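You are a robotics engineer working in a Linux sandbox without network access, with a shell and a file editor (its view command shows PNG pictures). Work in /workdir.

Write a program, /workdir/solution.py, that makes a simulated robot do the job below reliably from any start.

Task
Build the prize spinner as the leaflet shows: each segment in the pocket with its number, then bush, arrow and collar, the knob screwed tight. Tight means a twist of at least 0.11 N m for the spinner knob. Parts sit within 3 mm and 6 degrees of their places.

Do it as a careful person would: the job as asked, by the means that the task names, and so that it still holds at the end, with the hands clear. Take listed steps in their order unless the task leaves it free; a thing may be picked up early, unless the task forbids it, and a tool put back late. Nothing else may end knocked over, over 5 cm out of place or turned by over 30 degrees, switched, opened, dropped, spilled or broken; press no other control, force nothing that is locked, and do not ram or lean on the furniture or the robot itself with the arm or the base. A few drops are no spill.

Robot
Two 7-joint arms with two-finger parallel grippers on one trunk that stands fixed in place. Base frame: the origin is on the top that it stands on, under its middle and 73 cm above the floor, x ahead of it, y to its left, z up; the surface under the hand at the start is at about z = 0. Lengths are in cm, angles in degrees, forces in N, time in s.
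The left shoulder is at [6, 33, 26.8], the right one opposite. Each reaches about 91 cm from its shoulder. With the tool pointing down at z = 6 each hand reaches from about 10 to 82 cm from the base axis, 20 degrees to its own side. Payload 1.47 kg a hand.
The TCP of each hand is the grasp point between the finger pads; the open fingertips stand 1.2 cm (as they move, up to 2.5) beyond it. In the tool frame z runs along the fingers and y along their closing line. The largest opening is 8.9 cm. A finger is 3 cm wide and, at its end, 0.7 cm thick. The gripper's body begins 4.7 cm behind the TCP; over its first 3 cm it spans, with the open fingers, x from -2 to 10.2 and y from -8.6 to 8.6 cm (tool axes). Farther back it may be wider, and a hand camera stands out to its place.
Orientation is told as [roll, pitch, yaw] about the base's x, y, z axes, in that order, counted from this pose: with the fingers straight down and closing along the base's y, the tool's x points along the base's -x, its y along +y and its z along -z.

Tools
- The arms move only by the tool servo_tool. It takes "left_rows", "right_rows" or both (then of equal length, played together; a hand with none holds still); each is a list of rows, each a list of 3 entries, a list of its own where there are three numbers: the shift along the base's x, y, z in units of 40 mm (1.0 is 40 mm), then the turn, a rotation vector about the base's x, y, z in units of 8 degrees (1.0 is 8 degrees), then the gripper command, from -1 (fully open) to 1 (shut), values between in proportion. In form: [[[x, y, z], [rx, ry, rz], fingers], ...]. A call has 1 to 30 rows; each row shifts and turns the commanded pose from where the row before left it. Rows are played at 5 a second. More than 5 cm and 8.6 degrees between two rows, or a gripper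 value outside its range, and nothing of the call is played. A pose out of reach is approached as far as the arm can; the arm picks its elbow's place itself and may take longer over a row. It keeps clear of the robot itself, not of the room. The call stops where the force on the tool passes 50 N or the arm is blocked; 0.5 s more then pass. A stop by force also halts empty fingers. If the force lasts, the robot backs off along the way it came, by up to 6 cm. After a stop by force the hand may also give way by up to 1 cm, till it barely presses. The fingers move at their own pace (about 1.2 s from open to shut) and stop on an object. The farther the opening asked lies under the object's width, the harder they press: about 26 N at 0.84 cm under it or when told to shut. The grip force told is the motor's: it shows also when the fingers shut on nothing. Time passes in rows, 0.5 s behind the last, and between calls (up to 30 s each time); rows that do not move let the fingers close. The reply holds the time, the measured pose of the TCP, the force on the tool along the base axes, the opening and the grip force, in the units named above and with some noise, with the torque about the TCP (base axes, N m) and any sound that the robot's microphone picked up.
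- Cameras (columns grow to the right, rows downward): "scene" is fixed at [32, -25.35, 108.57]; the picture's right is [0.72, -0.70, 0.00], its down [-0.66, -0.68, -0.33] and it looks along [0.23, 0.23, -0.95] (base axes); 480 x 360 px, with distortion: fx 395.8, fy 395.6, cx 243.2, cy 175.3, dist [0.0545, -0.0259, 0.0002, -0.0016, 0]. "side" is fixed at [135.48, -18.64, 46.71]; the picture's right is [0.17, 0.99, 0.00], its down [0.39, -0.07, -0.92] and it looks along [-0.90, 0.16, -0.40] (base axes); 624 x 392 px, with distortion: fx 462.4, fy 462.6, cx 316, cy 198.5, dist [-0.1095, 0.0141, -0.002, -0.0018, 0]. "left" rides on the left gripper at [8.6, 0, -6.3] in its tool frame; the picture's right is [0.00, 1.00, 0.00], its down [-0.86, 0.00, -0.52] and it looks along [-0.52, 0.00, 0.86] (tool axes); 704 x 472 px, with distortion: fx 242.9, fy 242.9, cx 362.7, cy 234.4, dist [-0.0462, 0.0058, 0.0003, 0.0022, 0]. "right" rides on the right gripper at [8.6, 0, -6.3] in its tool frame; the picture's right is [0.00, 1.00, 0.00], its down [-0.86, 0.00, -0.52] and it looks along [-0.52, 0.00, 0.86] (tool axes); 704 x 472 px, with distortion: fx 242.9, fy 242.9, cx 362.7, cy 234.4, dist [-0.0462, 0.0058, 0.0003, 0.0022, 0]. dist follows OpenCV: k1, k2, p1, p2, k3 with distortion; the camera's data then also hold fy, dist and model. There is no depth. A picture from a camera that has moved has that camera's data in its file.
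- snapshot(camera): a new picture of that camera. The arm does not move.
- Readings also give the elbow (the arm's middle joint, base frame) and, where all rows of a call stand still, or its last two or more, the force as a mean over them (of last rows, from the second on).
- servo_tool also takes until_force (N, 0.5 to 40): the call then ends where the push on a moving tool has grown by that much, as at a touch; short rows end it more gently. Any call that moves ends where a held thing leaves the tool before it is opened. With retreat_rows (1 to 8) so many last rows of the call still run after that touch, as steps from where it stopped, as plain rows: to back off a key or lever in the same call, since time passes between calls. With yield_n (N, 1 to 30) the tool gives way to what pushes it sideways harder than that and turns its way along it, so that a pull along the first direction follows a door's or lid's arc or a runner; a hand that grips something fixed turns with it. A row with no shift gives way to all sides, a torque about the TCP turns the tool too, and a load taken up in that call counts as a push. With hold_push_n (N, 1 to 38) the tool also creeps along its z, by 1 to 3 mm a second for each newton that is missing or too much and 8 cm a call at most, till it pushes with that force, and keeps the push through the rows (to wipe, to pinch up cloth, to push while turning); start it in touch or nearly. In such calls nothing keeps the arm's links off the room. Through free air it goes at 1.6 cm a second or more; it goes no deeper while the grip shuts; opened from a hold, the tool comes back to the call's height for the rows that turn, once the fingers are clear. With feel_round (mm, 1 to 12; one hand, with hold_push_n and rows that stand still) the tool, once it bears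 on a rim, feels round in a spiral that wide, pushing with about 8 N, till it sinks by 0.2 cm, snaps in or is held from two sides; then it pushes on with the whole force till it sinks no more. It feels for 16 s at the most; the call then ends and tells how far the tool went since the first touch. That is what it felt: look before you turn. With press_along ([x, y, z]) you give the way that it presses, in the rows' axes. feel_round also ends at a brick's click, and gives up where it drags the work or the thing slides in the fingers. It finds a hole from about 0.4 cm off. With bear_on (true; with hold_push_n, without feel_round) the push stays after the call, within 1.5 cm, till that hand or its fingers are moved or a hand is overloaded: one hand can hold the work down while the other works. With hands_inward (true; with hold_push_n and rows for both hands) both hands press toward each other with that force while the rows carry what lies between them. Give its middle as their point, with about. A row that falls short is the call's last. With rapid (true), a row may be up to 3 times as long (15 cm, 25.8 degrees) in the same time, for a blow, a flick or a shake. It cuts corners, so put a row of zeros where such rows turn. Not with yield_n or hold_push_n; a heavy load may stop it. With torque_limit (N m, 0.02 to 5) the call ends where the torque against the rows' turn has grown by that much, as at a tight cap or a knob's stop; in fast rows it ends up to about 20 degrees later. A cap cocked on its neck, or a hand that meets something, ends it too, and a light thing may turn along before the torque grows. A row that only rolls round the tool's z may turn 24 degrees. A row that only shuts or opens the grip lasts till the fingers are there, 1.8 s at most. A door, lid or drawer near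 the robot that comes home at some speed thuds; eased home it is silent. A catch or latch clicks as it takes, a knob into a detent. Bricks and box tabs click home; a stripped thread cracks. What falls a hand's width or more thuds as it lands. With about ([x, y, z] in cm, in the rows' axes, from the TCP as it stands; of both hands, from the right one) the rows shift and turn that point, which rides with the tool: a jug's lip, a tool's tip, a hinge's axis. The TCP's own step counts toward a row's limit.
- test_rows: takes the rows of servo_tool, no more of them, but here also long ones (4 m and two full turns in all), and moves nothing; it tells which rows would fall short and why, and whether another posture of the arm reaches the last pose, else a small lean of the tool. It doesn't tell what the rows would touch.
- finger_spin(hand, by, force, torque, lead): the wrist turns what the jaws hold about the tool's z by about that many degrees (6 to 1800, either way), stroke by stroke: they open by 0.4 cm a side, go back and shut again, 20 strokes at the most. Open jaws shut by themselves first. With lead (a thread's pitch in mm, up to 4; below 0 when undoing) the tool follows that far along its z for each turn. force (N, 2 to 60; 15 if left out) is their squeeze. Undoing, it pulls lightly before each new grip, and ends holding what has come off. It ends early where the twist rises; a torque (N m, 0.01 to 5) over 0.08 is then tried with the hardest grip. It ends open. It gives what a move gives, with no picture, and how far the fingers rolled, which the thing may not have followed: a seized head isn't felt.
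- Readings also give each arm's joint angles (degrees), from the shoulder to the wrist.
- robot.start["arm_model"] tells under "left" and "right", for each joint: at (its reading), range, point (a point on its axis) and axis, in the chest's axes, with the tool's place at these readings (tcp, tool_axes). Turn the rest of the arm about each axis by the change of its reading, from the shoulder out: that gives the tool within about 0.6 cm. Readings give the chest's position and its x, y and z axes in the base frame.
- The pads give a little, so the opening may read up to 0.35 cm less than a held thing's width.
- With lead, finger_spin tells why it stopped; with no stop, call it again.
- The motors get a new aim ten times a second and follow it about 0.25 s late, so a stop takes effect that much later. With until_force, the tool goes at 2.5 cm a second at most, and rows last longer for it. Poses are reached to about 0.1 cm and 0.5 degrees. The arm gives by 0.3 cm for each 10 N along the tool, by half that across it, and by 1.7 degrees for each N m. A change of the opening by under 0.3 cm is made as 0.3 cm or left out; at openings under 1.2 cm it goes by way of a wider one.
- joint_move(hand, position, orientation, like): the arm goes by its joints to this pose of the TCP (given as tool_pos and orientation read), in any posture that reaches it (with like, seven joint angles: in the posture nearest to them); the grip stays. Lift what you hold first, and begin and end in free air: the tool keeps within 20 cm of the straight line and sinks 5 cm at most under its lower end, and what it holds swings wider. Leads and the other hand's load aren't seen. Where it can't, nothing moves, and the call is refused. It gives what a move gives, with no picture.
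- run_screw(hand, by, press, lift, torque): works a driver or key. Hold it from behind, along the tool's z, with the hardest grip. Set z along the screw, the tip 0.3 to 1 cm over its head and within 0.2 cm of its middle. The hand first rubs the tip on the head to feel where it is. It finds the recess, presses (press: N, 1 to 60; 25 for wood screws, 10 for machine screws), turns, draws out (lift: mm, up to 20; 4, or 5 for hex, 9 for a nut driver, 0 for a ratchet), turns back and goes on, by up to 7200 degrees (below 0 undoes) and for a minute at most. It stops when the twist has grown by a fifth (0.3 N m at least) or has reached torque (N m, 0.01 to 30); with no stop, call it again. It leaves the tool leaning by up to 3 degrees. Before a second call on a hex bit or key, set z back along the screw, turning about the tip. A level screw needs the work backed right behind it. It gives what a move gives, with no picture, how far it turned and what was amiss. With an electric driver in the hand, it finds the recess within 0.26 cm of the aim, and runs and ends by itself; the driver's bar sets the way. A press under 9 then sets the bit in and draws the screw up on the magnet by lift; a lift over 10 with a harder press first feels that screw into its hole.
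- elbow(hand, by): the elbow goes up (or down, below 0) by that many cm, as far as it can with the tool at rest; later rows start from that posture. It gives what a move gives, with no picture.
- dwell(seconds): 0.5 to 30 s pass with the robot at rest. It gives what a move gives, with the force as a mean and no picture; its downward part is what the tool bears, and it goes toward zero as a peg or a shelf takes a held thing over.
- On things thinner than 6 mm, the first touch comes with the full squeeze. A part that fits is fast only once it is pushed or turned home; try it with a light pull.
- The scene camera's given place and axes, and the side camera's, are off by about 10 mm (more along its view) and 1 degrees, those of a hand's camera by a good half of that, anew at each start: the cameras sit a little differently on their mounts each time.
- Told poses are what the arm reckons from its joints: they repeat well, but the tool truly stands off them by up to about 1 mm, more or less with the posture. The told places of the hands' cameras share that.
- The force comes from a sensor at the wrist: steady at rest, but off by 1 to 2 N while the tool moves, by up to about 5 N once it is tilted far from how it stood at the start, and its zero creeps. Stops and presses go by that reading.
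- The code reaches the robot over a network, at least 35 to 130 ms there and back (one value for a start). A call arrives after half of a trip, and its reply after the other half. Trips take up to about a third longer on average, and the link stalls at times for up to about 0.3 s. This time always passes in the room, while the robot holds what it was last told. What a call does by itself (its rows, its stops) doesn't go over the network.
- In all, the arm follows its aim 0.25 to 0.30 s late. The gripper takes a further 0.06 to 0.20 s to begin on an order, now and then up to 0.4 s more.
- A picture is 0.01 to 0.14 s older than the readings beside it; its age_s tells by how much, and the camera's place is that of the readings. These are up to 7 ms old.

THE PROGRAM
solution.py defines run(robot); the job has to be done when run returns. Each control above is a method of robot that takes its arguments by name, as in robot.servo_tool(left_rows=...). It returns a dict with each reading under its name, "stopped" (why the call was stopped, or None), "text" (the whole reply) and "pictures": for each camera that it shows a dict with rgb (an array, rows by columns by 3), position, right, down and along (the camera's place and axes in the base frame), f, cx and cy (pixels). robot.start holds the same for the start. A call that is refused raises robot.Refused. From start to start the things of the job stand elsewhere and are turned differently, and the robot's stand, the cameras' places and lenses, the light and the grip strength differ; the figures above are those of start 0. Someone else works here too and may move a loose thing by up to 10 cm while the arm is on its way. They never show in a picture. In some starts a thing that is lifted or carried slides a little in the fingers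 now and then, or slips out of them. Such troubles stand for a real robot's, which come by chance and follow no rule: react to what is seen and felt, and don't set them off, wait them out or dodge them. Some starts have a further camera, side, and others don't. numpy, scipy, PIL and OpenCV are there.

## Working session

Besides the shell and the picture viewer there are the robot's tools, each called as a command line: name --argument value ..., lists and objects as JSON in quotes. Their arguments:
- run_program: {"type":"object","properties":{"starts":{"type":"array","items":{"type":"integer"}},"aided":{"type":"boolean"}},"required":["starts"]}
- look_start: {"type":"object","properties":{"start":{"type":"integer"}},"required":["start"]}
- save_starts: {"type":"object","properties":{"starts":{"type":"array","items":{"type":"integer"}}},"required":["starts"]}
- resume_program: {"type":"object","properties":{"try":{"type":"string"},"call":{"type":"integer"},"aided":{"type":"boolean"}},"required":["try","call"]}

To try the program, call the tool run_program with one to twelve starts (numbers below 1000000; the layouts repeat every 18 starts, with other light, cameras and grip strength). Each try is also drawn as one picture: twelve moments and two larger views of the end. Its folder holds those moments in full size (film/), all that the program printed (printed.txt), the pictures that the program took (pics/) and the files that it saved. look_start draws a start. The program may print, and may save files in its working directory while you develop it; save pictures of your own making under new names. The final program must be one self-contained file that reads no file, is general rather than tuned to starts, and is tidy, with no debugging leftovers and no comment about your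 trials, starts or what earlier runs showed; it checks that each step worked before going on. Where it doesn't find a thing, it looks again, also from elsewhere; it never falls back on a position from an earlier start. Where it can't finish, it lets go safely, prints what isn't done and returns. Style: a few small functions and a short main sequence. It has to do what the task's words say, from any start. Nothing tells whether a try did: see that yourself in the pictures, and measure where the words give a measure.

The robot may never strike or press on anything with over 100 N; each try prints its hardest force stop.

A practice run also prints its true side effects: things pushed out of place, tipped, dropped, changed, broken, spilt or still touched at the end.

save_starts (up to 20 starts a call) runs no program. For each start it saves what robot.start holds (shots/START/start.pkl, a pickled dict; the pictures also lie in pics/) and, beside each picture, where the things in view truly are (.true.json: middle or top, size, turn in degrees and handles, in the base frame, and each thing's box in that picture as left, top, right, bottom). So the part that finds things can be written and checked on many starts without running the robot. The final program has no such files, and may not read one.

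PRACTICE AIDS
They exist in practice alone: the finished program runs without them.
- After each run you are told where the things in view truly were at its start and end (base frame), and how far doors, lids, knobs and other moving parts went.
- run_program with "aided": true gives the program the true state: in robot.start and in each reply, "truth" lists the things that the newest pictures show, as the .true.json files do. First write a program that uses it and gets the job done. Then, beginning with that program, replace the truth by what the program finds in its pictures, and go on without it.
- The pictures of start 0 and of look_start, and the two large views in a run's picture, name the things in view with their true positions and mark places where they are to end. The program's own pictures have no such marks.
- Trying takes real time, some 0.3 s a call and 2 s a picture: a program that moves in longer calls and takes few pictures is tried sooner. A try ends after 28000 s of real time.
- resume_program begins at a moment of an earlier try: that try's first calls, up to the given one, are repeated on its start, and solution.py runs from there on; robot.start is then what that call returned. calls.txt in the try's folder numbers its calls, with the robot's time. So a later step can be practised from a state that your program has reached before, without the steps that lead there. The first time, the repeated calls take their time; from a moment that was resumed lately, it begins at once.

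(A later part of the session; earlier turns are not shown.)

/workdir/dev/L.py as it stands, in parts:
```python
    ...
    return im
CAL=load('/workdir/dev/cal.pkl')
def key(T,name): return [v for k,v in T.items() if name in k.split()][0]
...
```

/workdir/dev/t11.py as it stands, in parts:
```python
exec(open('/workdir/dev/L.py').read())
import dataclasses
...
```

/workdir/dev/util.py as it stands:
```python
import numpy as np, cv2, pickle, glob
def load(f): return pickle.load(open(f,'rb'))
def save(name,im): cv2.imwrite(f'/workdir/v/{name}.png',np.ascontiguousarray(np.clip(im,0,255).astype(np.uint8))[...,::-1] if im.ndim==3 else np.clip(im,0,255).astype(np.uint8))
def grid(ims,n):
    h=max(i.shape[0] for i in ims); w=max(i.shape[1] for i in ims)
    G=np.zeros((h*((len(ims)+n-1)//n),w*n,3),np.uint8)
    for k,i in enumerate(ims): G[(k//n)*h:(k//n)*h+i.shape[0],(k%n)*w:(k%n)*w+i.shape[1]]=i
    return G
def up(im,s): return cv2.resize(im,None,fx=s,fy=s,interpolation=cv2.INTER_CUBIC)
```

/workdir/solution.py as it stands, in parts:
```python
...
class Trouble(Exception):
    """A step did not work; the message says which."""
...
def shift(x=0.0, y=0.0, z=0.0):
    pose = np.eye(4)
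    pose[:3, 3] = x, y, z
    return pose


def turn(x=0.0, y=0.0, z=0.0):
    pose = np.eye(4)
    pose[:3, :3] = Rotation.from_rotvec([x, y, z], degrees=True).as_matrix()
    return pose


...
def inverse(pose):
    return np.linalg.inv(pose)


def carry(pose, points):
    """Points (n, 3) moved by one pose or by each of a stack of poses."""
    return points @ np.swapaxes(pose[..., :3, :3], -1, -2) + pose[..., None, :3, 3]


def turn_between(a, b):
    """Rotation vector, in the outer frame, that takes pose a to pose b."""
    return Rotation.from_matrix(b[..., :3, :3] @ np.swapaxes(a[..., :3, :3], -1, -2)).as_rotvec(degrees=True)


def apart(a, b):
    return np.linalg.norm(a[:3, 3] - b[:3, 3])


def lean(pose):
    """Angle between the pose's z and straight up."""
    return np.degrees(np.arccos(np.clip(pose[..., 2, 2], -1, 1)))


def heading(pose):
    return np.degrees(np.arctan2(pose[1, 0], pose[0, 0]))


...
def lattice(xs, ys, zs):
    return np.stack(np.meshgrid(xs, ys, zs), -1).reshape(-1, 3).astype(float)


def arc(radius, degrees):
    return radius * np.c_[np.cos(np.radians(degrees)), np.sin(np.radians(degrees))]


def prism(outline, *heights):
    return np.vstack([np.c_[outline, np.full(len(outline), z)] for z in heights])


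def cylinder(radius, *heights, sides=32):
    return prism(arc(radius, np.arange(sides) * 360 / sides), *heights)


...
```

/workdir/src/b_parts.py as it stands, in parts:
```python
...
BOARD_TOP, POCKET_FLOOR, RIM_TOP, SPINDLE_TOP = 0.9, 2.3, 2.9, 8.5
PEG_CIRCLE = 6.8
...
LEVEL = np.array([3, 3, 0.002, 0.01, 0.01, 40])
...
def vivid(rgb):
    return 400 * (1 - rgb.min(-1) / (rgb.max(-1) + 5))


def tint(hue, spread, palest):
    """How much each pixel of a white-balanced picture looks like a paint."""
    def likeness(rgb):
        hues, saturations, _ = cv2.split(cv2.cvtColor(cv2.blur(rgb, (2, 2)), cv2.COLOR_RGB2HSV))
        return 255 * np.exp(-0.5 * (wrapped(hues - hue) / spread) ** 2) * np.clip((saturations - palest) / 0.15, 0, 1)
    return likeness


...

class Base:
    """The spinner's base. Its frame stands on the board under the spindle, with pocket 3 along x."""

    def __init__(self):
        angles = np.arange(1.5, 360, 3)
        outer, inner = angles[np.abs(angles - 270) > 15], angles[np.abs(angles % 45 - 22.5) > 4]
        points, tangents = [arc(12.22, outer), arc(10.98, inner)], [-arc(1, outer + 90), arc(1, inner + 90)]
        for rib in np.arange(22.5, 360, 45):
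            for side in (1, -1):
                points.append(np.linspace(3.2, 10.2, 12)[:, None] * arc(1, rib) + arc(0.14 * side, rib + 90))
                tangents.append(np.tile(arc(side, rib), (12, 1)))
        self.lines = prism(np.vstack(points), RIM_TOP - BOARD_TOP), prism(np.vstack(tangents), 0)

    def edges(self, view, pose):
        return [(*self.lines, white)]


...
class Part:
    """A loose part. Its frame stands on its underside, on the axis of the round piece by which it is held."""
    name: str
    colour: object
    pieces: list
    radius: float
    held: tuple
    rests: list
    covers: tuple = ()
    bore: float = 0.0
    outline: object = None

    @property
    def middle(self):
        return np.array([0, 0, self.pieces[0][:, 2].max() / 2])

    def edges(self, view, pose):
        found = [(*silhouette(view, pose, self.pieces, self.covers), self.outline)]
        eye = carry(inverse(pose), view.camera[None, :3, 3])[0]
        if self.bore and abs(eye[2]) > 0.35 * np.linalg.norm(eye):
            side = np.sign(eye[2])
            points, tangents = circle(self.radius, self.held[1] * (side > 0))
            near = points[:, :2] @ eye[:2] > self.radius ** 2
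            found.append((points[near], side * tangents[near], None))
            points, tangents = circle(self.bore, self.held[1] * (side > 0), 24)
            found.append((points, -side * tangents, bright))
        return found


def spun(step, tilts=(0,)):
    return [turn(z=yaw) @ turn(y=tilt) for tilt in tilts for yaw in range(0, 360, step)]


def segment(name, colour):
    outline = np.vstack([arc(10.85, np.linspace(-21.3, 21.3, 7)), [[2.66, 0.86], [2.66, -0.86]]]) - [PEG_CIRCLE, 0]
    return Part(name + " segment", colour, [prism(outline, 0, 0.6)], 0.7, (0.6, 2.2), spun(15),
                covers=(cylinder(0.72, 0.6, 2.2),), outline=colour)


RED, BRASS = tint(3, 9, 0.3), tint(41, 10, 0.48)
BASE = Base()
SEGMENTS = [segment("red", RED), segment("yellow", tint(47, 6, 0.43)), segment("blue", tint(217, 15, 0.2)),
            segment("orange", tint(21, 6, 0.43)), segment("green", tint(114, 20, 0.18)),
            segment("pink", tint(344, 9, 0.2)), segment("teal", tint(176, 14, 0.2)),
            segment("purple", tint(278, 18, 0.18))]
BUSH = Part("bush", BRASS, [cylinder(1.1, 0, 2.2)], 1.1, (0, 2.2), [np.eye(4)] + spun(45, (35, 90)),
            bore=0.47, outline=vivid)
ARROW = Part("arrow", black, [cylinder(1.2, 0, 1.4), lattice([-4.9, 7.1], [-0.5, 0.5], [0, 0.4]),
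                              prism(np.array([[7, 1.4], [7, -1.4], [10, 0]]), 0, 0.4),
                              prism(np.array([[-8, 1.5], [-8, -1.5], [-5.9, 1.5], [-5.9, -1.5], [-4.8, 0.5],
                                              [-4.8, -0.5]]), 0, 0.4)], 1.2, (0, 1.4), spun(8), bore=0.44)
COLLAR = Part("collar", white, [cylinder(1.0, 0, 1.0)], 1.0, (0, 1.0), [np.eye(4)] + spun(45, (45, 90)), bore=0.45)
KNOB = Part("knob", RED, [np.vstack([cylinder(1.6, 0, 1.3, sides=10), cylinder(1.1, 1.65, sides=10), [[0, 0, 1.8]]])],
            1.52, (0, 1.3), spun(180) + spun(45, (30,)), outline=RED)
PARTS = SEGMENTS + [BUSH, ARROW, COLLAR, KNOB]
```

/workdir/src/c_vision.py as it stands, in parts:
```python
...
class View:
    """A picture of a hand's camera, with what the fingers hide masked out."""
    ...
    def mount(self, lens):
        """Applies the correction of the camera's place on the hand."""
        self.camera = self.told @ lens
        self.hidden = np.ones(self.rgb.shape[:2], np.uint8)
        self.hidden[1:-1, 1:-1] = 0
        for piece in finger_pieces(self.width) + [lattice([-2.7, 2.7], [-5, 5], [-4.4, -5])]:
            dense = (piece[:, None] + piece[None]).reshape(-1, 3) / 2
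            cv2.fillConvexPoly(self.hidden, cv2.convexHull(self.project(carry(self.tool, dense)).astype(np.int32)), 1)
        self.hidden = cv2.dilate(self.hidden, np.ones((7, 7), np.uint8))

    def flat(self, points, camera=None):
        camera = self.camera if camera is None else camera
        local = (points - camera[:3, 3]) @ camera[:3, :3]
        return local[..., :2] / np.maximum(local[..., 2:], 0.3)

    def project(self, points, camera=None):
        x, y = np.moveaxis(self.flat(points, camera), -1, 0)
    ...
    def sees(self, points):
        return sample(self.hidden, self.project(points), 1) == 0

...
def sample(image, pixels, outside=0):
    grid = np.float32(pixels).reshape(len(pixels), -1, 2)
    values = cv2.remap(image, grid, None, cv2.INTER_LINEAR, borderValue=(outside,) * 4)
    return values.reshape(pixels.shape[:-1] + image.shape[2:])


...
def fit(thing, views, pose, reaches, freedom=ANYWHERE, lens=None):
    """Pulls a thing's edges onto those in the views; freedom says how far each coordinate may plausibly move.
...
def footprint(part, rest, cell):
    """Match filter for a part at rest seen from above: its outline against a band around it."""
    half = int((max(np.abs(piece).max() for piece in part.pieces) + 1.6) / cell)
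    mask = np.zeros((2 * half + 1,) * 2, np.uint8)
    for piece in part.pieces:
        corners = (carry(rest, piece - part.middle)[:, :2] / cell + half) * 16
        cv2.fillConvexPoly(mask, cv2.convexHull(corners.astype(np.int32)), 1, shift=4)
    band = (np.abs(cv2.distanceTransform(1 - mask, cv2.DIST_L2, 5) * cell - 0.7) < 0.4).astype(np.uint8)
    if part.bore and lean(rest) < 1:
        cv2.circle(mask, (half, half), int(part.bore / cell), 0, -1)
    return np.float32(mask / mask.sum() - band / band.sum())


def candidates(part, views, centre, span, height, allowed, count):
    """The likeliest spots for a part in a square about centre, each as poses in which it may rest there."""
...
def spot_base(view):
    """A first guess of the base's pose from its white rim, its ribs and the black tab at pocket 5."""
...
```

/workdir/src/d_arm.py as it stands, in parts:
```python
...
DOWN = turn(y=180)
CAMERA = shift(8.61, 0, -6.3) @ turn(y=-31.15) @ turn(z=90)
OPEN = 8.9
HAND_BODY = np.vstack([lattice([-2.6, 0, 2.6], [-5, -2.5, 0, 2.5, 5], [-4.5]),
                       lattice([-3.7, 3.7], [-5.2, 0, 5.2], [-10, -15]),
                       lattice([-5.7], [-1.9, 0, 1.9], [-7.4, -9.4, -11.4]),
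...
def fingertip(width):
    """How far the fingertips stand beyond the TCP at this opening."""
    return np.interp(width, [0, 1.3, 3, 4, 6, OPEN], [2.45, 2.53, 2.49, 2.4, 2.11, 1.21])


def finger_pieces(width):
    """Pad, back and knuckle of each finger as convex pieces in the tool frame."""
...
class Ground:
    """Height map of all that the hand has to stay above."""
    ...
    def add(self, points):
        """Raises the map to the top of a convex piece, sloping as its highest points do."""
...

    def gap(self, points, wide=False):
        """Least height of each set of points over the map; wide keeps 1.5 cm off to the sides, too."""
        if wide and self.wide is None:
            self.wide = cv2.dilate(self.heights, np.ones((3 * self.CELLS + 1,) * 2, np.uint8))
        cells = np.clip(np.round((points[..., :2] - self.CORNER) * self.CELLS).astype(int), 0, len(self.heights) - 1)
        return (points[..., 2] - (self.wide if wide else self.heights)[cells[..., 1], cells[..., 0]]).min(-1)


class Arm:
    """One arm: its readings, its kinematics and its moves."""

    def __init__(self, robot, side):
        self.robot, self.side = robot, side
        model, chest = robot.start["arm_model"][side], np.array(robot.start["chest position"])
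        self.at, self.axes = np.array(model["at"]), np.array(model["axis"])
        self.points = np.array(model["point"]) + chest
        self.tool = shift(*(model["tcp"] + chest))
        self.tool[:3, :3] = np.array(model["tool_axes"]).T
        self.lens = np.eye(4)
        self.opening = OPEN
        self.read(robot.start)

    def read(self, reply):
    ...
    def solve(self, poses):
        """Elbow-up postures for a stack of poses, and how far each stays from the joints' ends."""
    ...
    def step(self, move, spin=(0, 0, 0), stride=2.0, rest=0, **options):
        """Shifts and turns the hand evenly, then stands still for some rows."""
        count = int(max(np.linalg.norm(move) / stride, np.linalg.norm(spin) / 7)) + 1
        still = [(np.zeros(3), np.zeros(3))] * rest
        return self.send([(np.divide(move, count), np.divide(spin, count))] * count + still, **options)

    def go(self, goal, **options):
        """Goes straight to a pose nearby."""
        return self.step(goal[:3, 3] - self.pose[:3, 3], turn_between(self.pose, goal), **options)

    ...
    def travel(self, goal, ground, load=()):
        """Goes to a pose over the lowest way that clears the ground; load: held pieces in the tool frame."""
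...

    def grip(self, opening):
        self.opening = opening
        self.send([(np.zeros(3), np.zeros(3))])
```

```bash
cd /workdir; python3 - <<'E'
s=open('/workdir/src/b_parts.py').read()
a=s.index('ARROW = Part('); b=s.index('COLLAR = Part(')
s=s[:a]+'''ARROW = Part("arrow", black, [cylinder(1.2, 0, 1.4), lattice([-4.75, 7.3], [-0.5, 0.5], [0, 0.3]),
                              prism(np.array([[7.2, 1.4], [7.2, -1.4], [10.2, 0]]), 0, 0.3),
                              np.vstack([lattice([-7.8, -5.8], [-1.5, 1.5], [0, 0.3]),
                                         lattice([-4.65], [-0.5, 0.5], [0, 0.3])])], 1.2, (0, 1.4), spun(8), bore=0.42)
'''+s[b:]
s=s.replace("bore=0.47, outline=vivid","bore=0.45, outline=vivid").replace("(45, 90)), bore=0.45)","(45, 90)), bore=0.43)")
s=s.replace("cylinder(1.6, 0, 1.3, sides=10)","cylinder(1.6, 0.05, 1.28, sides=10)")
s=s.replace("arc(10.85, np.linspace(-21.3, 21.3, 7))","arc(10.84, np.linspace(-21.3, 21.3, 9))")
s=s.replace('''def tint(''','''def grey(rgb):
    return -vivid(rgb)


def tint(''')
s=s.replace('''class Base:
    """The spinner's base. Its frame stands on the board under the spindle, with pocket 3 along x."""
''','''class Board:
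    """The kit's board, framed at the middle of its top; leaflet and party favours stand behind its far long edge."""
    solids = [lattice([-34, 34], [-16, 16], [0]), lattice([-31.5, -3], [23.2, 34], [12.6])] + [
        lattice([-4, 40], [17.2 + back, 39], [min(26.6, 2 * back)]) for back in np.arange(0, 14, 0.5)]

    def edges(self, view, pose):
        corners = prism(np.array([[34, 16], [34, -16], [-34, -16], [-34, 16], [34, 16]]), 0)
        points = np.vstack([np.linspace(a, b, 60) for a, b in zip(corners, corners[1:])])
        return [(points, np.repeat(np.diff(corners, axis=0) / 50, 60, 0), grey)]


class Base:
    """The spinner's base. Its frame stands on the board under the spindle, with pocket 3 along x."""
    solids = [cylinder(12.2, RIM_TOP - BOARD_TOP), lattice([-2, 2], [-13.2, -12], [2.4]),
              cylinder(0.4, SPINDLE_TOP - BOARD_TOP)]
''')
s=s.replace("BASE = Base()","BOARD, BASE = Board(), Base()")
s=s.replace('''    @property
    def middle(self):''','''    @property
    def solids(self):
        return self.pieces + list(self.covers)

    @property
    def middle(self):''')
open('/workdir/src/b_parts.py','w').write(s)

s=open('/workdir/src/c_vision.py').read()
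a=s.index('        self.hidden = np.ones('); b=s.index('    def flat(')
s=s[:a]+'''        self.hidden = np.ones(self.rgb.shape[:2], np.uint8)
        self.hidden[3:-3, 3:-3] = 0
        self.hide(self.tool, finger_pieces(self.width) + [lattice([-2.7, 2.7], [-5, 5], [-4.4, -5])])

    def hide(self, pose, pieces):
        """Masks out what lies behind some convex pieces."""
        mask = np.zeros_like(self.hidden)
        for piece in pieces:
            dense = (piece[:, None] + piece[None]).reshape(-1, 3) / 2
            cv2.fillConvexPoly(mask, cv2.convexHull(self.project(carry(pose, dense)).astype(np.int32)), 1)
        self.hidden |= cv2.dilate(mask, np.ones((7, 7), np.uint8))

'''+s[b:]
open('/workdir/src/c_vision.py','w').write(s)

s=open('/workdir/src/d_arm.py').read()
s=s.replace("        self.lens = np.eye(4)\n","        self.lens, self.gains = np.eye(4), np.ones(3)\n        self.home = shift(28, 33 * self.sign, 40) @ turn(z=130 * self.sign) @ DOWN\n")
s=s.replace("        self.robot, self.side = robot, side\n","        self.robot, self.side, self.sign = robot, side, 1 if side == \"left\" else -1\n")
s=s.replace('''    def grip(self, opening):''','''    def look(self):
        return View(self.robot.snapshot(camera=self.side)["pictures"][self.side], self.lens, self.gains, self.width)

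    def grip(self, opening):''')
s=s.replace('''    def gap(self''','''    def under(self, points, wide=False):
        """Height of the map under each point; wide keeps 1.5 cm off to the sides, too."""
        if wide and self.wide is None:
            self.wide = cv2.dilate(self.heights, np.ones((3 * self.CELLS + 1,) * 2, np.uint8))
        cells = np.clip(np.round((points[..., :2] - self.CORNER) * self.CELLS).astype(int), 0, len(self.heights) - 1)
        return (self.wide if wide else self.heights)[cells[..., 1], cells[..., 0]]

    def gap(self''')
a=s.index('        """Least height of each set of points over the map;'); b=s.index('class Arm:')
s=s[:a]+'''        """Least height of each set of points over the map."""
        return (points[..., 2] - self.under(points, wide)).min(-1)


'''+s[b:]
s=s.replace("OPEN = 8.9\n","OPEN = 8.9\nPOSTS = [cylinder(5.5, 60), cylinder(7, 35) + [6, 33, 0], cylinder(7, 35) + [6, -33, 0]]\n")
s=s.rstrip('\n')+'\n\n\n'
open('/workdir/src/d_arm.py','w').write(s)
E
cat > src/e_bench.py <<'E'
# ---------------------------------------------------------------- finding things

class Bench:
    """The two arms and what is known of the things on the table."""

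    def __init__(self, robot):
        self.arms = [Arm(robot, "right"), Arm(robot, "left")]
        self.base = self.board = None
        self.places, self.overview = {}, []

    def ground(self, without=None):
        ground = Ground()
        things = {BOARD: self.board, BASE: self.base, **self.places}
        for piece in POSTS + [carry(pose, piece) for thing, pose in things.items()
                              if pose is not None and thing is not without for piece in thing.solids]:
            ground.add(piece)
        return ground

    def park(self, arm):
        if apart(arm.pose, arm.home) > 1:
            arm.travel(arm.home, self.ground())

    def bring(self, arm, pose):
        """Takes an empty hand to a pose, with the other one out of the way."""
        for other in self.arms:
            if other is not arm:
                self.park(other)
        arm.travel(pose, self.ground())

    def views_from(self, arm, poses):
        if arm.opening < OPEN:
            arm.grip(OPEN)
        views = []
        for pose in poses:
            self.bring(arm, pose)
            views.append(arm.look())
        return views

    def views_of(self, target, distance, offsets, arms=None):
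        """Pictures of a point from the handiest direction, one for each offset of the hand; gives the arm too."""
        turns = [(tilt, turn(z=yaw) @ turn(y=tilt) @ DOWN) for tilt in (0, 15, 30) for yaw in range(0, 360, 15)]
        aim = CAMERA[:3, 3] + CAMERA[:3, :3] @ [0, -0.24, 0.97] * distance
        poses = np.array([[shift(*target) @ way @ shift(*offset - aim) for offset in offsets] for _, way in turns])
        ground, choices = self.ground(), []
        for arm in arms or self.arms:
            costs = arm.cost(poses.reshape(-1, 4, 4), ground, OPEN).reshape(len(poses), -1).max(1)
            costs += [tilt / 15 for tilt, _ in turns] + detour(arm, poses[:, 0])
            choices.append((costs.min(), arm, poses[costs.argmin()]))
        cost, arm, chosen = min(choices, key=lambda choice: choice[0])
        if np.isinf(cost):
            raise Trouble("no hand can look there")
        return arm, self.views_from(arm, chosen)


def detour(arm, poses):
    """A small cost for poses that take a long way from where the hand is."""
    return (np.linalg.norm(poses[:, :3, 3] - arm.pose[:3, 3], axis=1) / 80
            + np.linalg.norm(turn_between(arm.pose, poses), axis=1) / 400)


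def find_base(bench):
    arm = bench.arms[0]
    for x, y in (48, -3), (40, -10), (56, -10), (48, 6):
        view, = bench.views_from(arm, [shift(x, y, 33) @ turn(z=90) @ turn(y=15) @ DOWN])
        pose, support = fit(BASE, [view], spot_base(view), (8, 5, 3, 2), np.array([3, 3, 1, 1, 1, 10]))
        if support > 0.4:
            bench.base = shift(*pose[:2, 3], BOARD_TOP) @ turn(z=heading(pose))
            bench.board = bench.base @ shift(y=-1)
            return
    raise Trouble("the base is not to be seen")


def calibrate(bench, arm):
    """Learns from views round the base how the hand's camera really sits, and its colour cast from the grey board."""
    poses = np.array([bench.base @ shift(x=aside) @ turn(z=yaw) @ shift(3, 0, 12) @ turn(y=10) @ DOWN
                      for yaw, aside in ((90, 6), (180, 0), (270, -6), (0, 0), (90, -6))])
    poses = poses[np.isfinite(arm.cost(poses, bench.ground(), OPEN))]
    views = bench.views_from(arm, poses[np.argsort(arm.solve(poses)[0][:, 6])])
    base, support = fit(BASE, views, bench.base, (24, 16, 12, 8, 6, 4, 3, 2, 2), LEVEL, arm.lens)
    if support < 0.5:
        raise Trouble(f"the {arm.side} camera does not show the base clearly")
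    bench.base, arm.lens = base, inverse(views[0].told) @ views[0].camera
    ring = carry(base, cylinder(14.2, 0, sides=90))
    cast = np.median(np.vstack([sample(view.rgb, view.project(ring))[view.sees(ring)] for view in views]), 0)
    arm.gains = arm.gains * cast.mean() / cast


def survey(bench, distance=28):
    """Takes new pictures of the whole board and its surroundings."""
    targets = carry(bench.board, np.array([[20, -2, 0], [-20, -2, 0]]))
    bench.overview = [view for target in targets
                      for view in bench.views_of(target, distance, np.array([[0, 6, 0], [0, -6, 0]]))[1]]
    bench.board = fit(BOARD, bench.overview, bench.board, (12, 8, 4, 2), LEVEL)[0]


def spots(bench, part, views, centre, span, count, raised=False):
    """Where a part may lie: on free board or table or, if raised, on top of other things."""
    ground = bench.ground(without=part)

    def allowed(plane):
        return (ground.under(plane) > BOARD_TOP + 0.1) == raised and ground.under(plane) < 9

    def allowed(plane):
        heights = ground.under(plane)
        return ((heights > BOARD_TOP + 0.1) == raised) & (heights < 9)

    return candidates(part, views, centre[:2], span, 3.6 if raised else 1.4, allowed, count)


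def best_fit(part, views, guesses):
    fits = sorted((fit(part, views, guess, (12, 7, 4)) for guess in guesses), key=lambda found: -found[1])
    return max((fit(part, views, pose, (4, 3, 2, 2)) for pose, _ in fits[:3]), key=lambda found: found[1],
               default=(None, 0))


def take_stock(bench):
    """Notes where each part seems to lie, so that the hands keep clear of it."""
    for part in PARTS:
        found = [fit(part, bench.overview, spot[0], (4, 3, 2), np.array([1, 1, 0.3, 2, 2, 20]))
                 for spot in spots(bench, part, bench.overview, bench.board[:3, 3], (46, 28), 4 if part is COLLAR else 1)]
        if found:
            bench.places[part] = max(found, key=lambda entry: entry[1])[0]


def inspect(bench, part, target):
    """Looks closely about a point; notes the part's pose and says so if it is there or near by."""
    offsets = np.array([[0, 4.5, 0], [4.5, 0, -1], [0, -4.5, 0]])[::2 if part in SEGMENTS else 1]
    for _ in range(3):
        _, views = bench.views_of(target, 15, offsets)
        for span, count, raised in (3, 1, False), (16, 3, False), (12, 2, True):
            found = spots(bench, part, views, target, (span + part.reach,) * 2, count, raised)
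            pose, support = max((best_fit(part, views, spot) for spot in found), key=lambda entry: entry[1],
                                default=(None, 0))
            if support > 0.55:
                break
        else:
            return False
        bench.places[part] = pose
        bench.board = fit(BOARD, views, bench.board, (6, 3, 2), np.array([0.2, 0.2, 0.002, 0.01, 0.01, 0.1]))[0]
        target, looked_at = carry(pose, part.middle[None])[0], target
        if np.linalg.norm(target - looked_at) < 4:
            return True
    return False


def locate(bench, part):
    """Finds a part where it was last seen or else anywhere about the board."""
    if part in bench.places and inspect(bench, part, carry(bench.places[part], part.middle[None])[0]):
        return
    bench.places.pop(part, None)
    for distance in 28, 22:
        survey(bench, distance)
        for raised in False, True:
            for spot in spots(bench, part, bench.overview, bench.board[:3, 3], (46, 28), 3, raised):
                if inspect(bench, part, carry(spot[0], part.middle[None])[0]):
                    return
    raise Trouble(f"the {part.name} is not to be seen")


E
python3 - <<'E'
s=open('/workdir/src/e_bench.py').read()
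s=s.replace('''    def allowed(plane):
        return (ground.under(plane) > BOARD_TOP + 0.1) == raised and ground.under(plane) < 9

''','')
open('/workdir/src/e_bench.py','w').write(s)
s=open('/workdir/src/b_parts.py').read()
s=s.replace('''    @property
    def middle(self):''','''    @property
    def reach(self):
        return np.linalg.norm(np.vstack(self.pieces)[:, :2], axis=1).max()

    @property
    def middle(self):''')
open('/workdir/src/b_parts.py','w').write(s)
s=open('/workdir/src/c_vision.py').read()
s=s.replace("half = int((max(np.abs(piece).max() for piece in part.pieces) + 1.6) / cell)","half = int((part.reach + 1.6) / cell)")
open('/workdir/src/c_vision.py','w').write(s)
E
cat > src/f_skills.py <<'E'
# ---------------------------------------------------------------- choosing a grasp

SPARE = 1.3
SEATS = {BUSH: 3.0, ARROW: 5.2, COLLAR: 6.6, KNOB: 7.6}


def seat(base, part):
    """The pose in which a part is to end."""
    if part in SEGMENTS:
        return base @ turn(z=90 - 45 * SEGMENTS.index(part)) @ shift(PEG_CIRCLE, 0, POCKET_FLOOR - BOARD_TOP)
    return base @ shift(z=SEATS[part] - BOARD_TOP)


def grasps(part, pose, ground):
    """Hand poses in the part's frame, the firmest that is free for each direction, and how poor each is."""
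    low, high = part.held
    opening, tip = 2 * part.radius + SPARE, fingertip(2 * part.radius)
    tips = np.vstack([lattice(np.linspace(-1.5, 1.5, 7), np.outer([1, -1], [part.radius, opening / 2 + 0.7]), [tip]),
                      lattice([-1.5, 1.5], [opening / 2, -opening / 2], tip - np.arange(0.4, 2, 0.4))])
    axis = lattice([0], [0], np.linspace(low, high, 17))
    shifts = np.array([shift(aside, 0, depth - tip) for aside in np.arange(-1.2, 1.3, 0.3)
                       for depth in np.arange(0.2, 1.0, 0.1)])
    found, faults = [], []
    for tilt in np.arange(-70, 71, 5 if lean(pose) > 45 else 10):
        hands = shift(z=(low + high) / 2) @ turn(y=tilt) @ DOWN @ shifts
        touched = carry(inverse(hands), axis)
        grip = (high - low) * ((np.abs(touched[..., 0]) < 1.4) & (touched[..., 2] < tip - 0.1)).mean(1)
        fault = 2 * (1 - grip / (high - low)) + 0.5 * np.abs(shifts[:, 0, 3]) + abs(tilt) / 12
        fault[(grip < 0.55) | (carry(hands, tips)[..., 2].min(1) < (low + 0.15 if low else -9))] = np.inf
        for yaw in range(0, 360, 180 if part is ARROW else 18):
            tries = turn(z=yaw) @ hands
            free = np.where(ground.gap(carry(pose @ tries, tips)) > 0.12, fault, np.inf)
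            if np.isfinite(free.min()):
                found.append(tries[free.argmin()])
                faults.append(free.min())
    return np.array(found).reshape(-1, 4, 4), np.array(faults)


def plan(bench, part, goals, tilted=90):
    """The arm, grasp and goal with which a part is best taken from where it lies to one of the goals."""
    pose, ground, opening = bench.places[part], bench.ground(without=part), 2 * part.radius + SPARE
    hands, faults = grasps(part, pose, ground)
    faults[lean(hands @ DOWN) > tilted] = np.inf
    best = np.inf, None
    for arm in bench.arms if len(hands) else []:
        costs = faults + detour(arm, pose @ hands) + np.maximum(
            arm.cost(pose @ hands, ground, opening), arm.cost(pose @ hands @ shift(z=-4), ground, opening))
        order = np.argsort(costs)[:max(12, 400 // len(goals))]
        ends = (goals[None] @ hands[order, None]).reshape(-1, 4, 4)
        starts = np.repeat(pose @ hands[order], len(goals), 0)
        totals = np.repeat(costs[order], len(goals)) + arm.cost(shift(z=0.1) @ ends, ground, opening)
        totals += np.linalg.norm(turn_between(starts, ends), axis=1) / 300
        totals += np.linalg.norm(starts[:, :3, 3] - ends[:, :3, 3], axis=1) / 100
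        if totals.min() < best[0]:
            hand, goal = divmod(totals.argmin(), len(goals))
            best = totals.min(), (arm, hands[order[hand]], goals[goal])
    return best[1]


def free_spots(bench, part, count=4):
    """Upright poses on free stretches of the board, well inside its edge."""
    points = carry(bench.board, lattice(np.arange(-27, 28, 2), np.arange(-11, 12, 2), [0]))
    around = np.vstack([cylinder(radius, 0) for radius in np.arange(0.1, part.reach + 2.5, 0.8)])
    heights = bench.ground(without=part).under(points[:, None] + around)
    points = points[(np.abs(heights - BOARD_TOP) < 0.05).all(1)]
    here, chosen = bench.places[part][:3, 3], []
    for point in sorted(points, key=lambda point: np.linalg.norm(point - here) + 1.5 * abs(point[0] - 45)):
        if all(np.linalg.norm(point - other) > 7 for other in chosen):
            chosen.append(point)
    return np.array([shift(*point) @ way for point in chosen[:count] for way in spun(30)]).reshape(-1, 4, 4)


# ---------------------------------------------------------------- handling

IN_HAND = np.array([0.3, 0.3, 0.1, 2, 2, 6])


def holds(arm, part):
    return arm.opening == 0 and abs(arm.width - 2 * part.radius + 0.1) < 0.35


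def pick(bench, arm, part, grasp):
    """Grips a part where it lies; gives its pose in the hand."""
    arm.grip(2 * part.radius + SPARE)
    pose = bench.places[part]
    bench.bring(arm, pose @ grasp @ shift(z=-4))
    pose, support = fit(part, [arm.look()], pose, (10, 6, 4, 3, 2), np.array([0.5, 0.5, 0.02, 0.3, 0.3, 3]))
    if support < 0.45:
        raise Trouble(f"the {part.name} is no longer where it was")
    bench.places[part] = pose
    arm.go(pose @ grasp @ shift(z=-2.2))
    if arm.go(pose @ grasp, stride=0.4, until_force=4):
        if apart(arm.pose, pose @ grasp) > 0.35:
            raise Trouble(f"the fingers met something on their way to the {part.name}")
        arm.step([0, 0, 0.12])
    arm.grip(0)
    if not holds(arm, part):
        raise Trouble(f"the fingers missed the {part.name}")
    view = arm.look()
    return inverse(view.tool) @ fit(part, [view], pose, (8, 5, 3, 2, 2), np.array([0.3, 0.3, 0.03, 1, 1, 6]))[0]


def bear(bench, arm, part, hold, pose):
    """Carries the held part to a pose."""
    bench.places.pop(part, None)
    try:
        arm.travel(pose @ inverse(hold), bench.ground(), [carry(hold, piece) for piece in part.solids])
    finally:
        bench.places[part] = arm.pose @ hold
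    if not holds(arm, part):
        raise Trouble(f"the {part.name} slipped out of the fingers")


def align(bench, arm, part, hold, goal, height):
    """Brings the held part over its seat by what the hand's camera shows of both; gives the hand's pose at the seat."""
    offset = inverse(seat(bench.base, part)) @ goal
    for _ in range(4):
        view = arm.look()
        pose, support = fit(part, [view], view.tool @ hold, (8, 5, 3, 2, 2), IN_HAND)
        view.hide(pose, part.solids)
        base, base_support = fit(BASE, [view], bench.base, (8, 5, 3, 2, 2), np.array([1, 1, 0.3, 0.3, 0.3, 2]))
        if min(support, base_support) < 0.35:
            raise Trouble(f"the {part.name} is not to be seen over its place")
        hold = inverse(view.tool) @ pose
        target = seat(base, part) @ offset
        if part not in SEGMENTS and part is not ARROW:
            target = target @ turn(z=heading(inverse(target) @ pose))
        end = target @ inverse(hold)
        miss = target[:2, 3] - pose[:2, 3]
        note('align', part.name, round(support, 2), round(base_support, 2), miss, turn_between(pose, target), 'hold', hold[:3, 3], 'base', base[:3, 3], turn_between(np.eye(4), base))
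        if np.linalg.norm(miss) < 0.04 and np.abs(turn_between(pose, target)).max() < 0.7:
            break
        arm.go(shift(z=height) @ end, rest=2)
    return end, hold


def lower(arm, end, force=2.5):
    """Lowers the hand straight until it touches; gives how far above its expected end it stopped."""
    arm.step([0, 0, end[2, 3] - arm.pose[2, 3] - 0.3], stride=0.2, until_force=force)
    return arm.pose[2, 3] - end[2, 3]


def release(bench, arm, part, hold):
    bench.places[part] = arm.pose @ hold
    arm.grip(2 * part.radius + SPARE)
    arm.step(-2.5 * arm.pose[:3, 2] + [0, 0, 1.5])


def set_down(bench, arm, part, hold, goal):
    bear(bench, arm, part, hold, shift(z=1) @ goal)
    gap = lower(arm, goal @ inverse(hold))
    note('set down', gap, arm.force)
    release(bench, arm, part, hold)


def lay_in(bench, arm, part, hold, goal):
    """Lays a segment into its pocket."""
    bear(bench, arm, part, hold, shift(z=1.1) @ goal)
    for _ in range(3):
        end, hold = align(bench, arm, part, hold, goal, 1.1)
        gap = lower(arm, end)
        note('lower', round(gap, 2), arm.force, arm.reply['stopped'])
        arm.look()
        if gap < 0.3:
            return release(bench, arm, part, hold)
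        arm.go(shift(z=1.1) @ end, rest=2)
    raise Trouble(f"the {part.name} does not go into its pocket")


def thread(bench, arm, part, hold, goal):
    """Slides a part with a hole down the spindle."""
    height = SPINDLE_TOP + 0.5 - goal[2, 3]
    bear(bench, arm, part, hold, shift(z=height) @ goal)
    for _ in range(3):
        end, hold = align(bench, arm, part, hold, goal, height)
        gap = lower(arm, end)
        note('lower', round(gap, 2), arm.force, arm.reply['stopped'])
        arm.look()
        if gap < height - 1.5 or part is KNOB:
            return hold
        arm.go(shift(z=height) @ end, rest=2)
    raise Trouble(f"the {part.name} does not go onto the spindle")


def install(bench, part):
    for _ in range(4):
        locate(bench, part)
        pose = bench.places[part]
        note('located', part.name, pose[:3, 3], 'lean', round(lean(pose), 1))
        if lean(pose) > 90 and part in (BUSH, COLLAR):
            pose = bench.places[part] = pose @ shift(z=part.held[1]) @ turn(x=180)
        if lean(pose) < (9 if part is KNOB else 3):
            pose = bench.places[part] = shift(*pose[:3, 3]) @ turn(z=heading(pose))
        goals = seat(bench.base, part) @ np.array(spun(360 if part in SEGMENTS or part is ARROW else 18))
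        direct = (lean(pose) < 1 or part in SEGMENTS or part is ARROW) and plan(bench, part, goals, 1 if part is KNOB else 45)
        way = direct or plan(bench, part, free_spots(bench, part))
        if not way:
            raise Trouble(f"no hand can get at the {part.name}")
        arm, grasp, goal = way
        note('plan', arm.side, bool(direct), 'tilt', round(lean(grasp @ DOWN)), grasp[:3, 3], goal[:3, 3])
        hold = pick(bench, arm, part, grasp)
        note('picked', arm.width, hold[:3, 3], inverse(grasp)[:3, 3], turn_between(inverse(grasp), hold))
        if not direct:
            set_down(bench, arm, part, hold, goal)
        elif part in SEGMENTS:
            return lay_in(bench, arm, part, hold, goal)
        else:
            hold = thread(bench, arm, part, hold, goal)
            return arm if part is KNOB else release(bench, arm, part, hold)


E
cat > dev/z_debug.py <<'E'
import pickle,time,traceback
np.set_printoptions(precision=2,suppress=True,linewidth=200)
LOG=open('log.txt','w'); SHOTS=[]; STATE={'clock':0,'truth':{},'calls':0}
def note(*a):
    print(f"[{STATE['clock']:.0f}s #{STATE['calls']} p{len(SHOTS)}]",*[round(float(x),2) if isinstance(x,(float,np.floating)) else x for x in a],file=LOG,flush=True)
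class Spy:
    def __init__(s,robot): s.r=robot; s.start=robot.start; s.Refused=robot.Refused; s.take(robot.start)
    def take(s,r):
        STATE['clock']=r.get('clock',STATE['clock']); t=r.get('truth') or []
        for x in (t.get('things',t) if isinstance(t,dict) else t): STATE['truth'][x['name']]=x
    def __getattr__(s,n):
        def call(**k):
            STATE['calls']+=1; r=getattr(s.r,n)(**k); s.take(r)
            if r.get('stopped') and 'until_force' not in k: note('STOP',n,r['stopped'])
            for key in r:
                if 'sound' in key and r[key]: note('SOUND',n,r[key])
            if n=='snapshot': STATE['pic']=r['pictures'][k['camera']]
            return r
        return call
_look=Arm.look
def look(self):
    v=_look(self); p=dict(STATE['pic']); p['rgb']=cv2.imencode('.png',p['rgb'])[1]
    SHOTS.append(dict(pic=p,lens=self.lens,gains=self.gains,width=self.width,side=self.side,truth=dict(STATE['truth'])))
    return v
Arm.look=look
_run=run
def run(robot):
    try: _run(Spy(robot))
    except Exception: note(traceback.format_exc()); print(traceback.format_exc()[-300:])
    finally: note('end'); pickle.dump(SHOTS,open('shots.pkl','wb'))
E
cat > dev/m1.py <<'E'
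def run(robot):
    bench = Bench(robot)
    for arm in bench.arms:
        bench.park(arm)
    find_base(bench)
    for arm in bench.arms:
        calibrate(bench, arm); note('base',bench.base[:3,3],heading(bench.base),arm.lens[:3,3],turn_between(np.eye(4),arm.lens),arm.gains)
    survey(bench); note('board',bench.board[:3,3],heading(bench.board))
    take_stock(bench); note({p.name[:4]:q[:2,3] for p,q in bench.places.items()})
    for part in PARTS:
        arm=install(bench, part)
    note(arm.reply['text'])
E
cat > dev/build.sh <<'E'
#!/bin/sh
# build.sh MAIN : development build with logging
cd /workdir; cat src/[a-f]*.py ${1:-src/g_main.py} dev/z_debug.py > solution.py; python3 -c "import ast;ast.parse(open('solution.py').read())"
E
chmod +x dev/build.sh; dev/build.sh dev/m1.py
```

```text
(no output)
```

run_program --starts '[3]' --aided true

```text
start 3: the program ran to its end; ended at 131 s after 106 calls; force stops 0; side effects: wk segment red is still touched; picture: runs/007_start3/film.png
truly, at the start (base frame, cm): red spinner segment middle [66.5, 13.6, 2.0], turned 6.0 degrees; yellow spinner segment middle [29.5, 2.0, 2.0], turned -8.0 degrees; blue spinner segment middle [80.8, 12.9, 2.0], turned 71.0 degrees; orange spinner segment middle [13.3, -0.8, 1.8], turned -23.0 degrees; green spinner segment middle [66.5, 2.1, 2.0], turned -5.0 degrees; pink spinner segment middle [29.5, 13.5, 2.0], turned 8.0 degrees; teal spinner segment middle [15.5, 15.9, 2.0], turned 16.0 degrees; purple spinner segment middle [77.0, 2.1, 2.0], turned 3.0 degrees; spinner bush middle [32.0, -7.7, 2.0], turned 0.0 degrees; spinner arrow middle [70.7, -7.2, 1.6], turned 0.0 degrees; spinner collar middle [14.4, -11.5, 1.4], turned 124.0 degrees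; spinner knob middle [27.5, -10.2, 1.8], turned 21.0 degrees; favour jar lid middle [40.0, 31.5, 8.1], turned -180.0 degrees; favour jar middle [40.0, 31.5, 4.3], turned -180.0 degrees; leaflet middle [66.0, 31.1, 13.3], turned 0.0 degrees; kraft party bag middle [24.0, 31.5, 5.9]
truly, at the end (base frame, cm): red spinner segment middle [47.7, 11.0, 4.3], turned 0.0 degrees; yellow spinner segment middle [29.5, 2.0, 2.0], turned -8.0 degrees; blue spinner segment middle [80.8, 12.9, 2.0], turned 71.0 degrees; orange spinner segment middle [13.3, -0.8, 1.8], turned -23.0 degrees; green spinner segment middle [66.5, 2.1, 2.0], turned -5.0 degrees; pink spinner segment middle [29.5, 13.5, 2.0], turned 8.0 degrees; teal spinner segment middle [15.5, 15.9, 2.0], turned 16.0 degrees; purple spinner segment middle [77.0, 2.1, 2.0], turned 3.0 degrees; spinner bush middle [32.0, -7.7, 2.0], turned 0.0 degrees; spinner arrow middle [70.7, -7.2, 1.6], turned 0.0 degrees; spinner collar middle [14.4, -11.5, 1.4], turned 124.0 degrees; spinner knob middle [27.5, -10.2, 1.8], turned 21.0 degrees; prize spinner base middle [48.0, 3.8, 4.7], turned 0.0 degrees; spinner kit board middle [48.0, 3.3, 0.5], turned 0.0 degrees; favour jar lid middle [40.0, 31.5, 8.1], turned -180.0 degrees; favour jar middle [40.0, 31.5, 4.3], turned -180.0 degrees
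 in run
    arm=install(bench, part)
  File "solution.py", line 981, in install
    return lay_in(bench, arm, part, hold, goal)
  File "solution.py", line 942, in lay_in
    raise Trouble(f"the {part.name} does not go into its pocket")
<run_path>.Trouble: the red segment does not go into its pocket
```

```bash
cd /workdir; cat runs/007_start3/log.txt | head -40; wc -l solution.py; cat > dev/show.py <<'E'
exec(open('/workdir/dev/L.py').read().split('CAL=load')[0])
def shots(run):
    S=load(glob.glob(f'/workdir/runs/{run}*/shots.pkl')[0])
    for s in S: s['pic']['rgb']=cv2.imdecode(s['pic']['rgb'],1)
    return S
def vw(s): return View(s['pic'],s['lens'],s['gains'],s['width'])
def key(T,name): return [v for k,v in T.items() if name in k.split()][0]
if __name__=='__main__' and len(sys.argv)>2:
    S=shots(sys.argv[1]); ims=[]
    for k in sys.argv[2:]:
        im=S[int(k)]['pic']['rgb'].copy(); cv2.putText(im,k,(4,20),0,.7,(255,0,0),2); ims.append(im)
    save('a',grid(ims,2))
E
python3 dev/show.py 007 -4 -3 -2 -1
```

```text
[35s #22 p6] base [47.99  4.41  0.9 ] 0.0 [-0.23  0.54 -0.73] [ 0.2  -0.29  0.43] [1.   0.97 1.04]
[61s #39 p11] base [47.88  4.25  0.9 ] 0.04 [-0.29  0.4   0.15] [-0.48 -0.61 -0.44] [1.   0.96 1.05]
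[79s #53 p15] board [47.77  3.39  0.9 ] 0.01
[79s #53 p15] {'red ': array([66.29, 13.5 ]), 'yell': array([29.58,  2.12]), 'blue': array([80.51, 12.88]), 'oran': array([13.69, -0.79]), 'gree': array([66.38,  2.04]), 'pink': array([29.49, 13.57]), 'teal': array([15.5, 16. ]), 'purp': array([76.85,  2.05]), 'bush': array([32.04, -7.67]), 'arro': array([69.4 , -7.21]), 'coll': array([ 14.42, -11.44]), 'knob': array([ 27.56, -10.18])}
[93s #62 p17] located red segment [66.37 13.48  1.02] lean 0.7
[93s #62 p17] plan left True tilt 0 [-0.   -0.    3.33] [47.87 11.05  2.3 ]
[103s #70 p19] picked 1.41 [ 0.06 -0.17  3.37] [-0.    0.    3.33] [-0.44  0.41 -0.17]
[106s #74 p20] align red segment 0.95 0.84 [-0.    0.04] [-0.02  0.05  0.21] hold [ 0.08 -0.18  3.39] base [47.89  4.24  0.9 ] [0.01 0.07 0.05]
[108s #76 p21] align red segment 0.97 0.86 [0.12 0.08] [-0.06  0.18 -0.26] hold [ 0.07 -0.18  3.4 ] base [47.89  4.22  0.93] [0.03 0.06 0.04]
[109s #78 p22] align red segment 0.97 0.85 [0.12 0.07] [-0.29 -0.11 -0.17] hold [ 0.06 -0.18  3.4 ] base [47.9   4.24  0.94] [0.   0.04 0.06]
[110s #80 p23] align red segment 0.96 0.85 [0.11 0.09] [0.27 0.21 0.36] hold [ 0.06 -0.18  3.4 ] base [47.87  4.22  0.92] [0.02 0.06 0.06]
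[113s #82 p23] lower 0.52 [ 1.5  1.1 -0.2] stopped in row 6 (left hand): the force on the tool changed by as much as was asked; the commanded pose now lies on the row's line, as far along as the tool got
[115s #85 p25] align red segment 0.98 0.86 [0.2  0.12] [1.53 0.86 1.3 ] hold [ 0.1  -0.18  3.44] base [47.86  4.22  0.9 ] [0.04 0.06 0.09]
[116s #87 p26] align red segment 0.97 0.85 [0.09 0.1 ] [-0.04  0.24 -0.02] hold [ 0.11 -0.17  3.43] base [47.88  4.22  0.91] [0.02 0.05 0.1 ]
[117s #89 p27] align red segment 0.97 0.86 [0.11 0.11] [ 0.27 -0.21  0.01] hold [ 0.12 -0.17  3.43] base [47.9   4.23  0.92] [0.03 0.05 0.07]
[119s #91 p28] align red segment 0.98 0.86 [0.17 0.02] [-0.15 -0.18 -0.27] hold [ 0.1  -0.17  3.43] base [47.89  4.22  0.93] [-0.    0.06  0.08]
[122s #93 p28] lower 0.48 [0.  0.  0.3] stopped in row 6 (left hand): the force on the tool changed by as much as was asked; the commanded pose now lies on the row's line, as far along as the tool got
[123s #96 p30] align red segment 0.97 0.85 [0.12 0.09] [0.24 0.29 0.33] hold [ 0.12 -0.17  3.43] base [47.86  4.21  0.94] [0.04 0.04 0.09]
[124s #98 p31] align red segment 0.97 0.86 [0.12 0.09] [ 0.27  0.3  -0.19] hold [ 0.11 -0.17  3.43] base [47.89  4.23  0.93] [0.04 0.06 0.13]
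[126s #100 p32] align red segment 0.97 0.85 [0.13 0.06] [-0.28  0.03 -0.18] hold [ 0.11 -0.17  3.44] base [47.87  4.19  0.92] [0.01 0.06 0.1 ]
[127s #102 p33] align red segment 0.98 0.86 [0.13 0.07] [-0.2  -0.01 -0.23] hold [ 0.11 -0.17  3.44] base [47.85  4.22  0.9 ] [0.03 0.07 0.12]
[130s #104 p33] lower 0.54 [1.2 0.2 0.3] stopped in row 5 (left hand): the force on the tool changed by as much as was asked; the commanded pose now lies on the row's line, as far along as the tool got
[131s #106 p34] Traceback (most recent call last):
  File "solution.py", line 1026, in run
    try: _run(Spy(robot))
         ~~~~^^^^^^^^^^^^
  File "solution.py", line 997, in run
    arm=install(bench, part)
  File "solution.py", line 981, in install
    return lay_in(bench, arm, part, hold, goal)
  File "solution.py", line 942, in lay_in
    raise Trouble(f"the {part.name} does not go into its pocket")
<run_path>.Trouble: the red segment does not go into its pocket

[131s #106 p34] end
1028 solution.py
```

View /workdir/v/a.png

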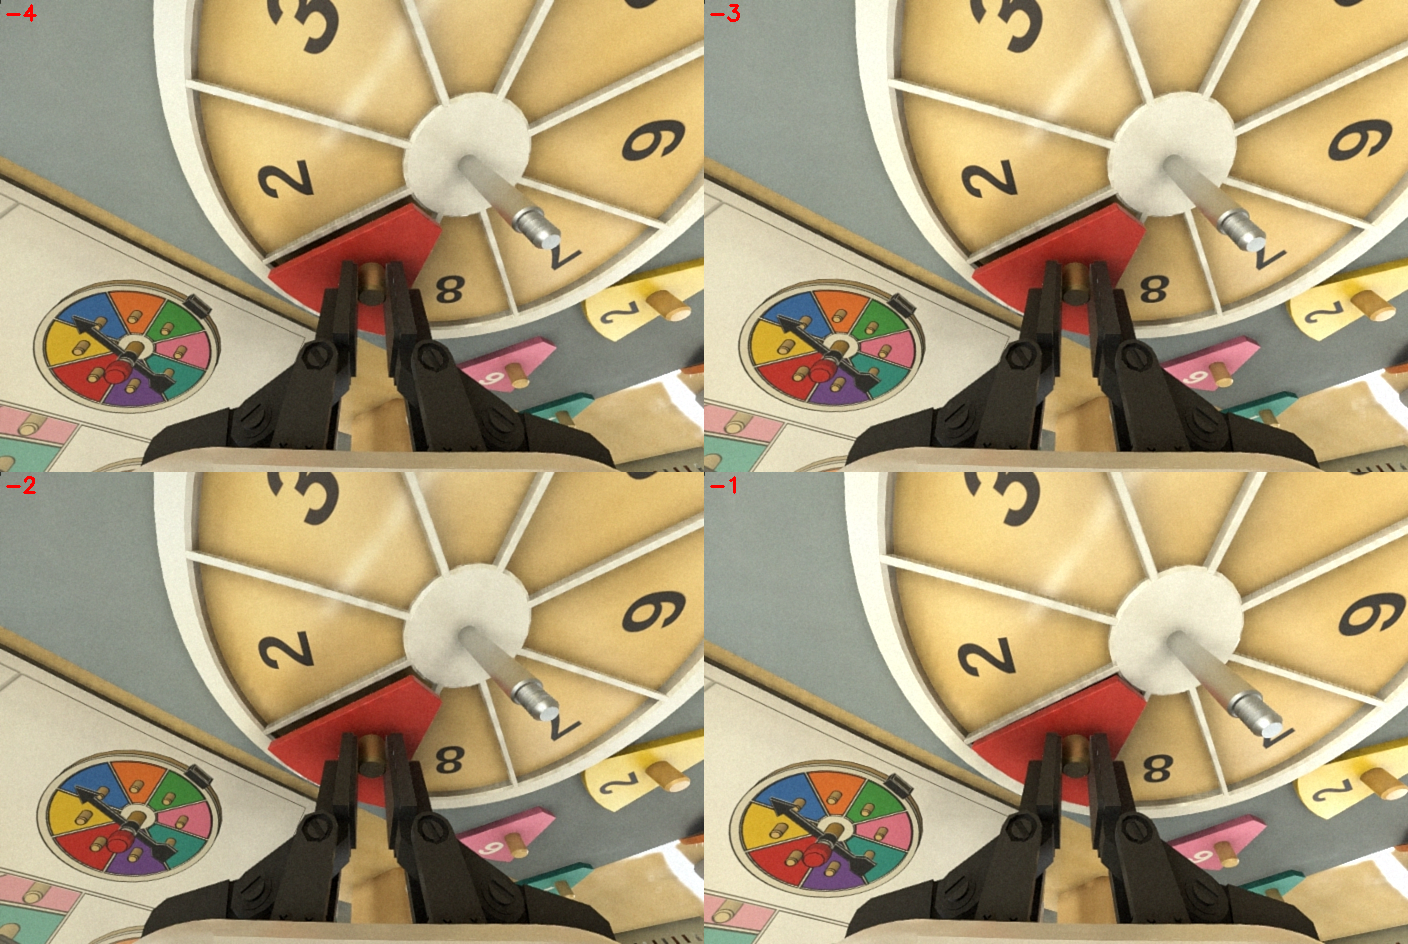

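```bash
cd /workdir; cat > dev/t6.py <<'E'
exec(open('/workdir/dev/L.py').read())
for k in range(0,18,3):
    st=load(f'shots/{k}/start.pkl')
    for side in('left','right'):
        v=View(st['pictures'][side],np.eye(4),1,8.9)
        ang=Rotation.from_euler('xyz',st[side+'_orientation'],degrees=True)
        P=shift(*st[side+'_tool_pos'])@turn(*ang.as_rotvec(degrees=True))@DOWN
        M=inverse(P)@v.told; print(k,side,M[:3,3],turn_between(CAMERA,M),st[side+'_tool_pos'],st['pictures'][side]['position'])
E
python3 dev/t6.py
```

```text
0 left [ 8.51 -0.03 -6.29] [-0.07 -0.03 -0.02] [40.68, 22.1, 29.28] [32.17 22.07 35.57]
0 right [ 8.64 -0.01 -6.29] [-0.01 -0.02 -0.01] [37.65, -10.79, 32.07] [ 29.01 -10.8   38.36]
3 left [ 8.73 -0.06 -6.26] [-0.02 -0.04 -0.07] [45.03, 29.5, 26.29] [36.3  29.42 32.55]
3 right [ 8.6   0.02 -6.27] [ 0.04  0.04 -0.12] [36.65, -13.72, 31.79] [ 28.04 -13.72  38.04]
6 left [ 8.64 -0.09 -6.28] [ 0.12  0.07 -0.04] [41.38, 20.63, 31.79] [32.74 20.56 38.07]
6 right [ 8.63  0.03 -6.3 ] [0.13 0.1  0.02] [36.97, -13.17, 34.29] [ 28.33 -13.14  40.57]
9 left [ 8.6   0.08 -6.26] [0.09 0.01 0.07] [40.98, 21.64, 29.5] [32.37 21.7  35.74]
9 right [ 8.64 -0.01 -6.28] [0.04 0.02 0.02] [45.02, -10.67, 25.14] [ 36.38 -10.68  31.42]
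12 left [ 8.52  0.04 -6.28] [ 0.02 -0.08 -0.04] [41.96, 19.52, 26.55] [33.45 19.55 32.84]
12 right [ 8.64  0.   -6.3 ] [ 0.06 -0.03 -0.02] [36.7, -13.49, 35.83] [ 28.08 -13.49  42.16]
15 left [ 8.69  0.09 -6.23] [ 0.12 -0.14  0.2 ] [44.25, 29.94, 27.51] [35.56 30.01 33.74]
15 right [ 8.63 -0.04 -6.29] [ 0.09 -0.08  0.13] [36.7, -13.85, 34.92] [ 28.07 -13.89  41.21]
```

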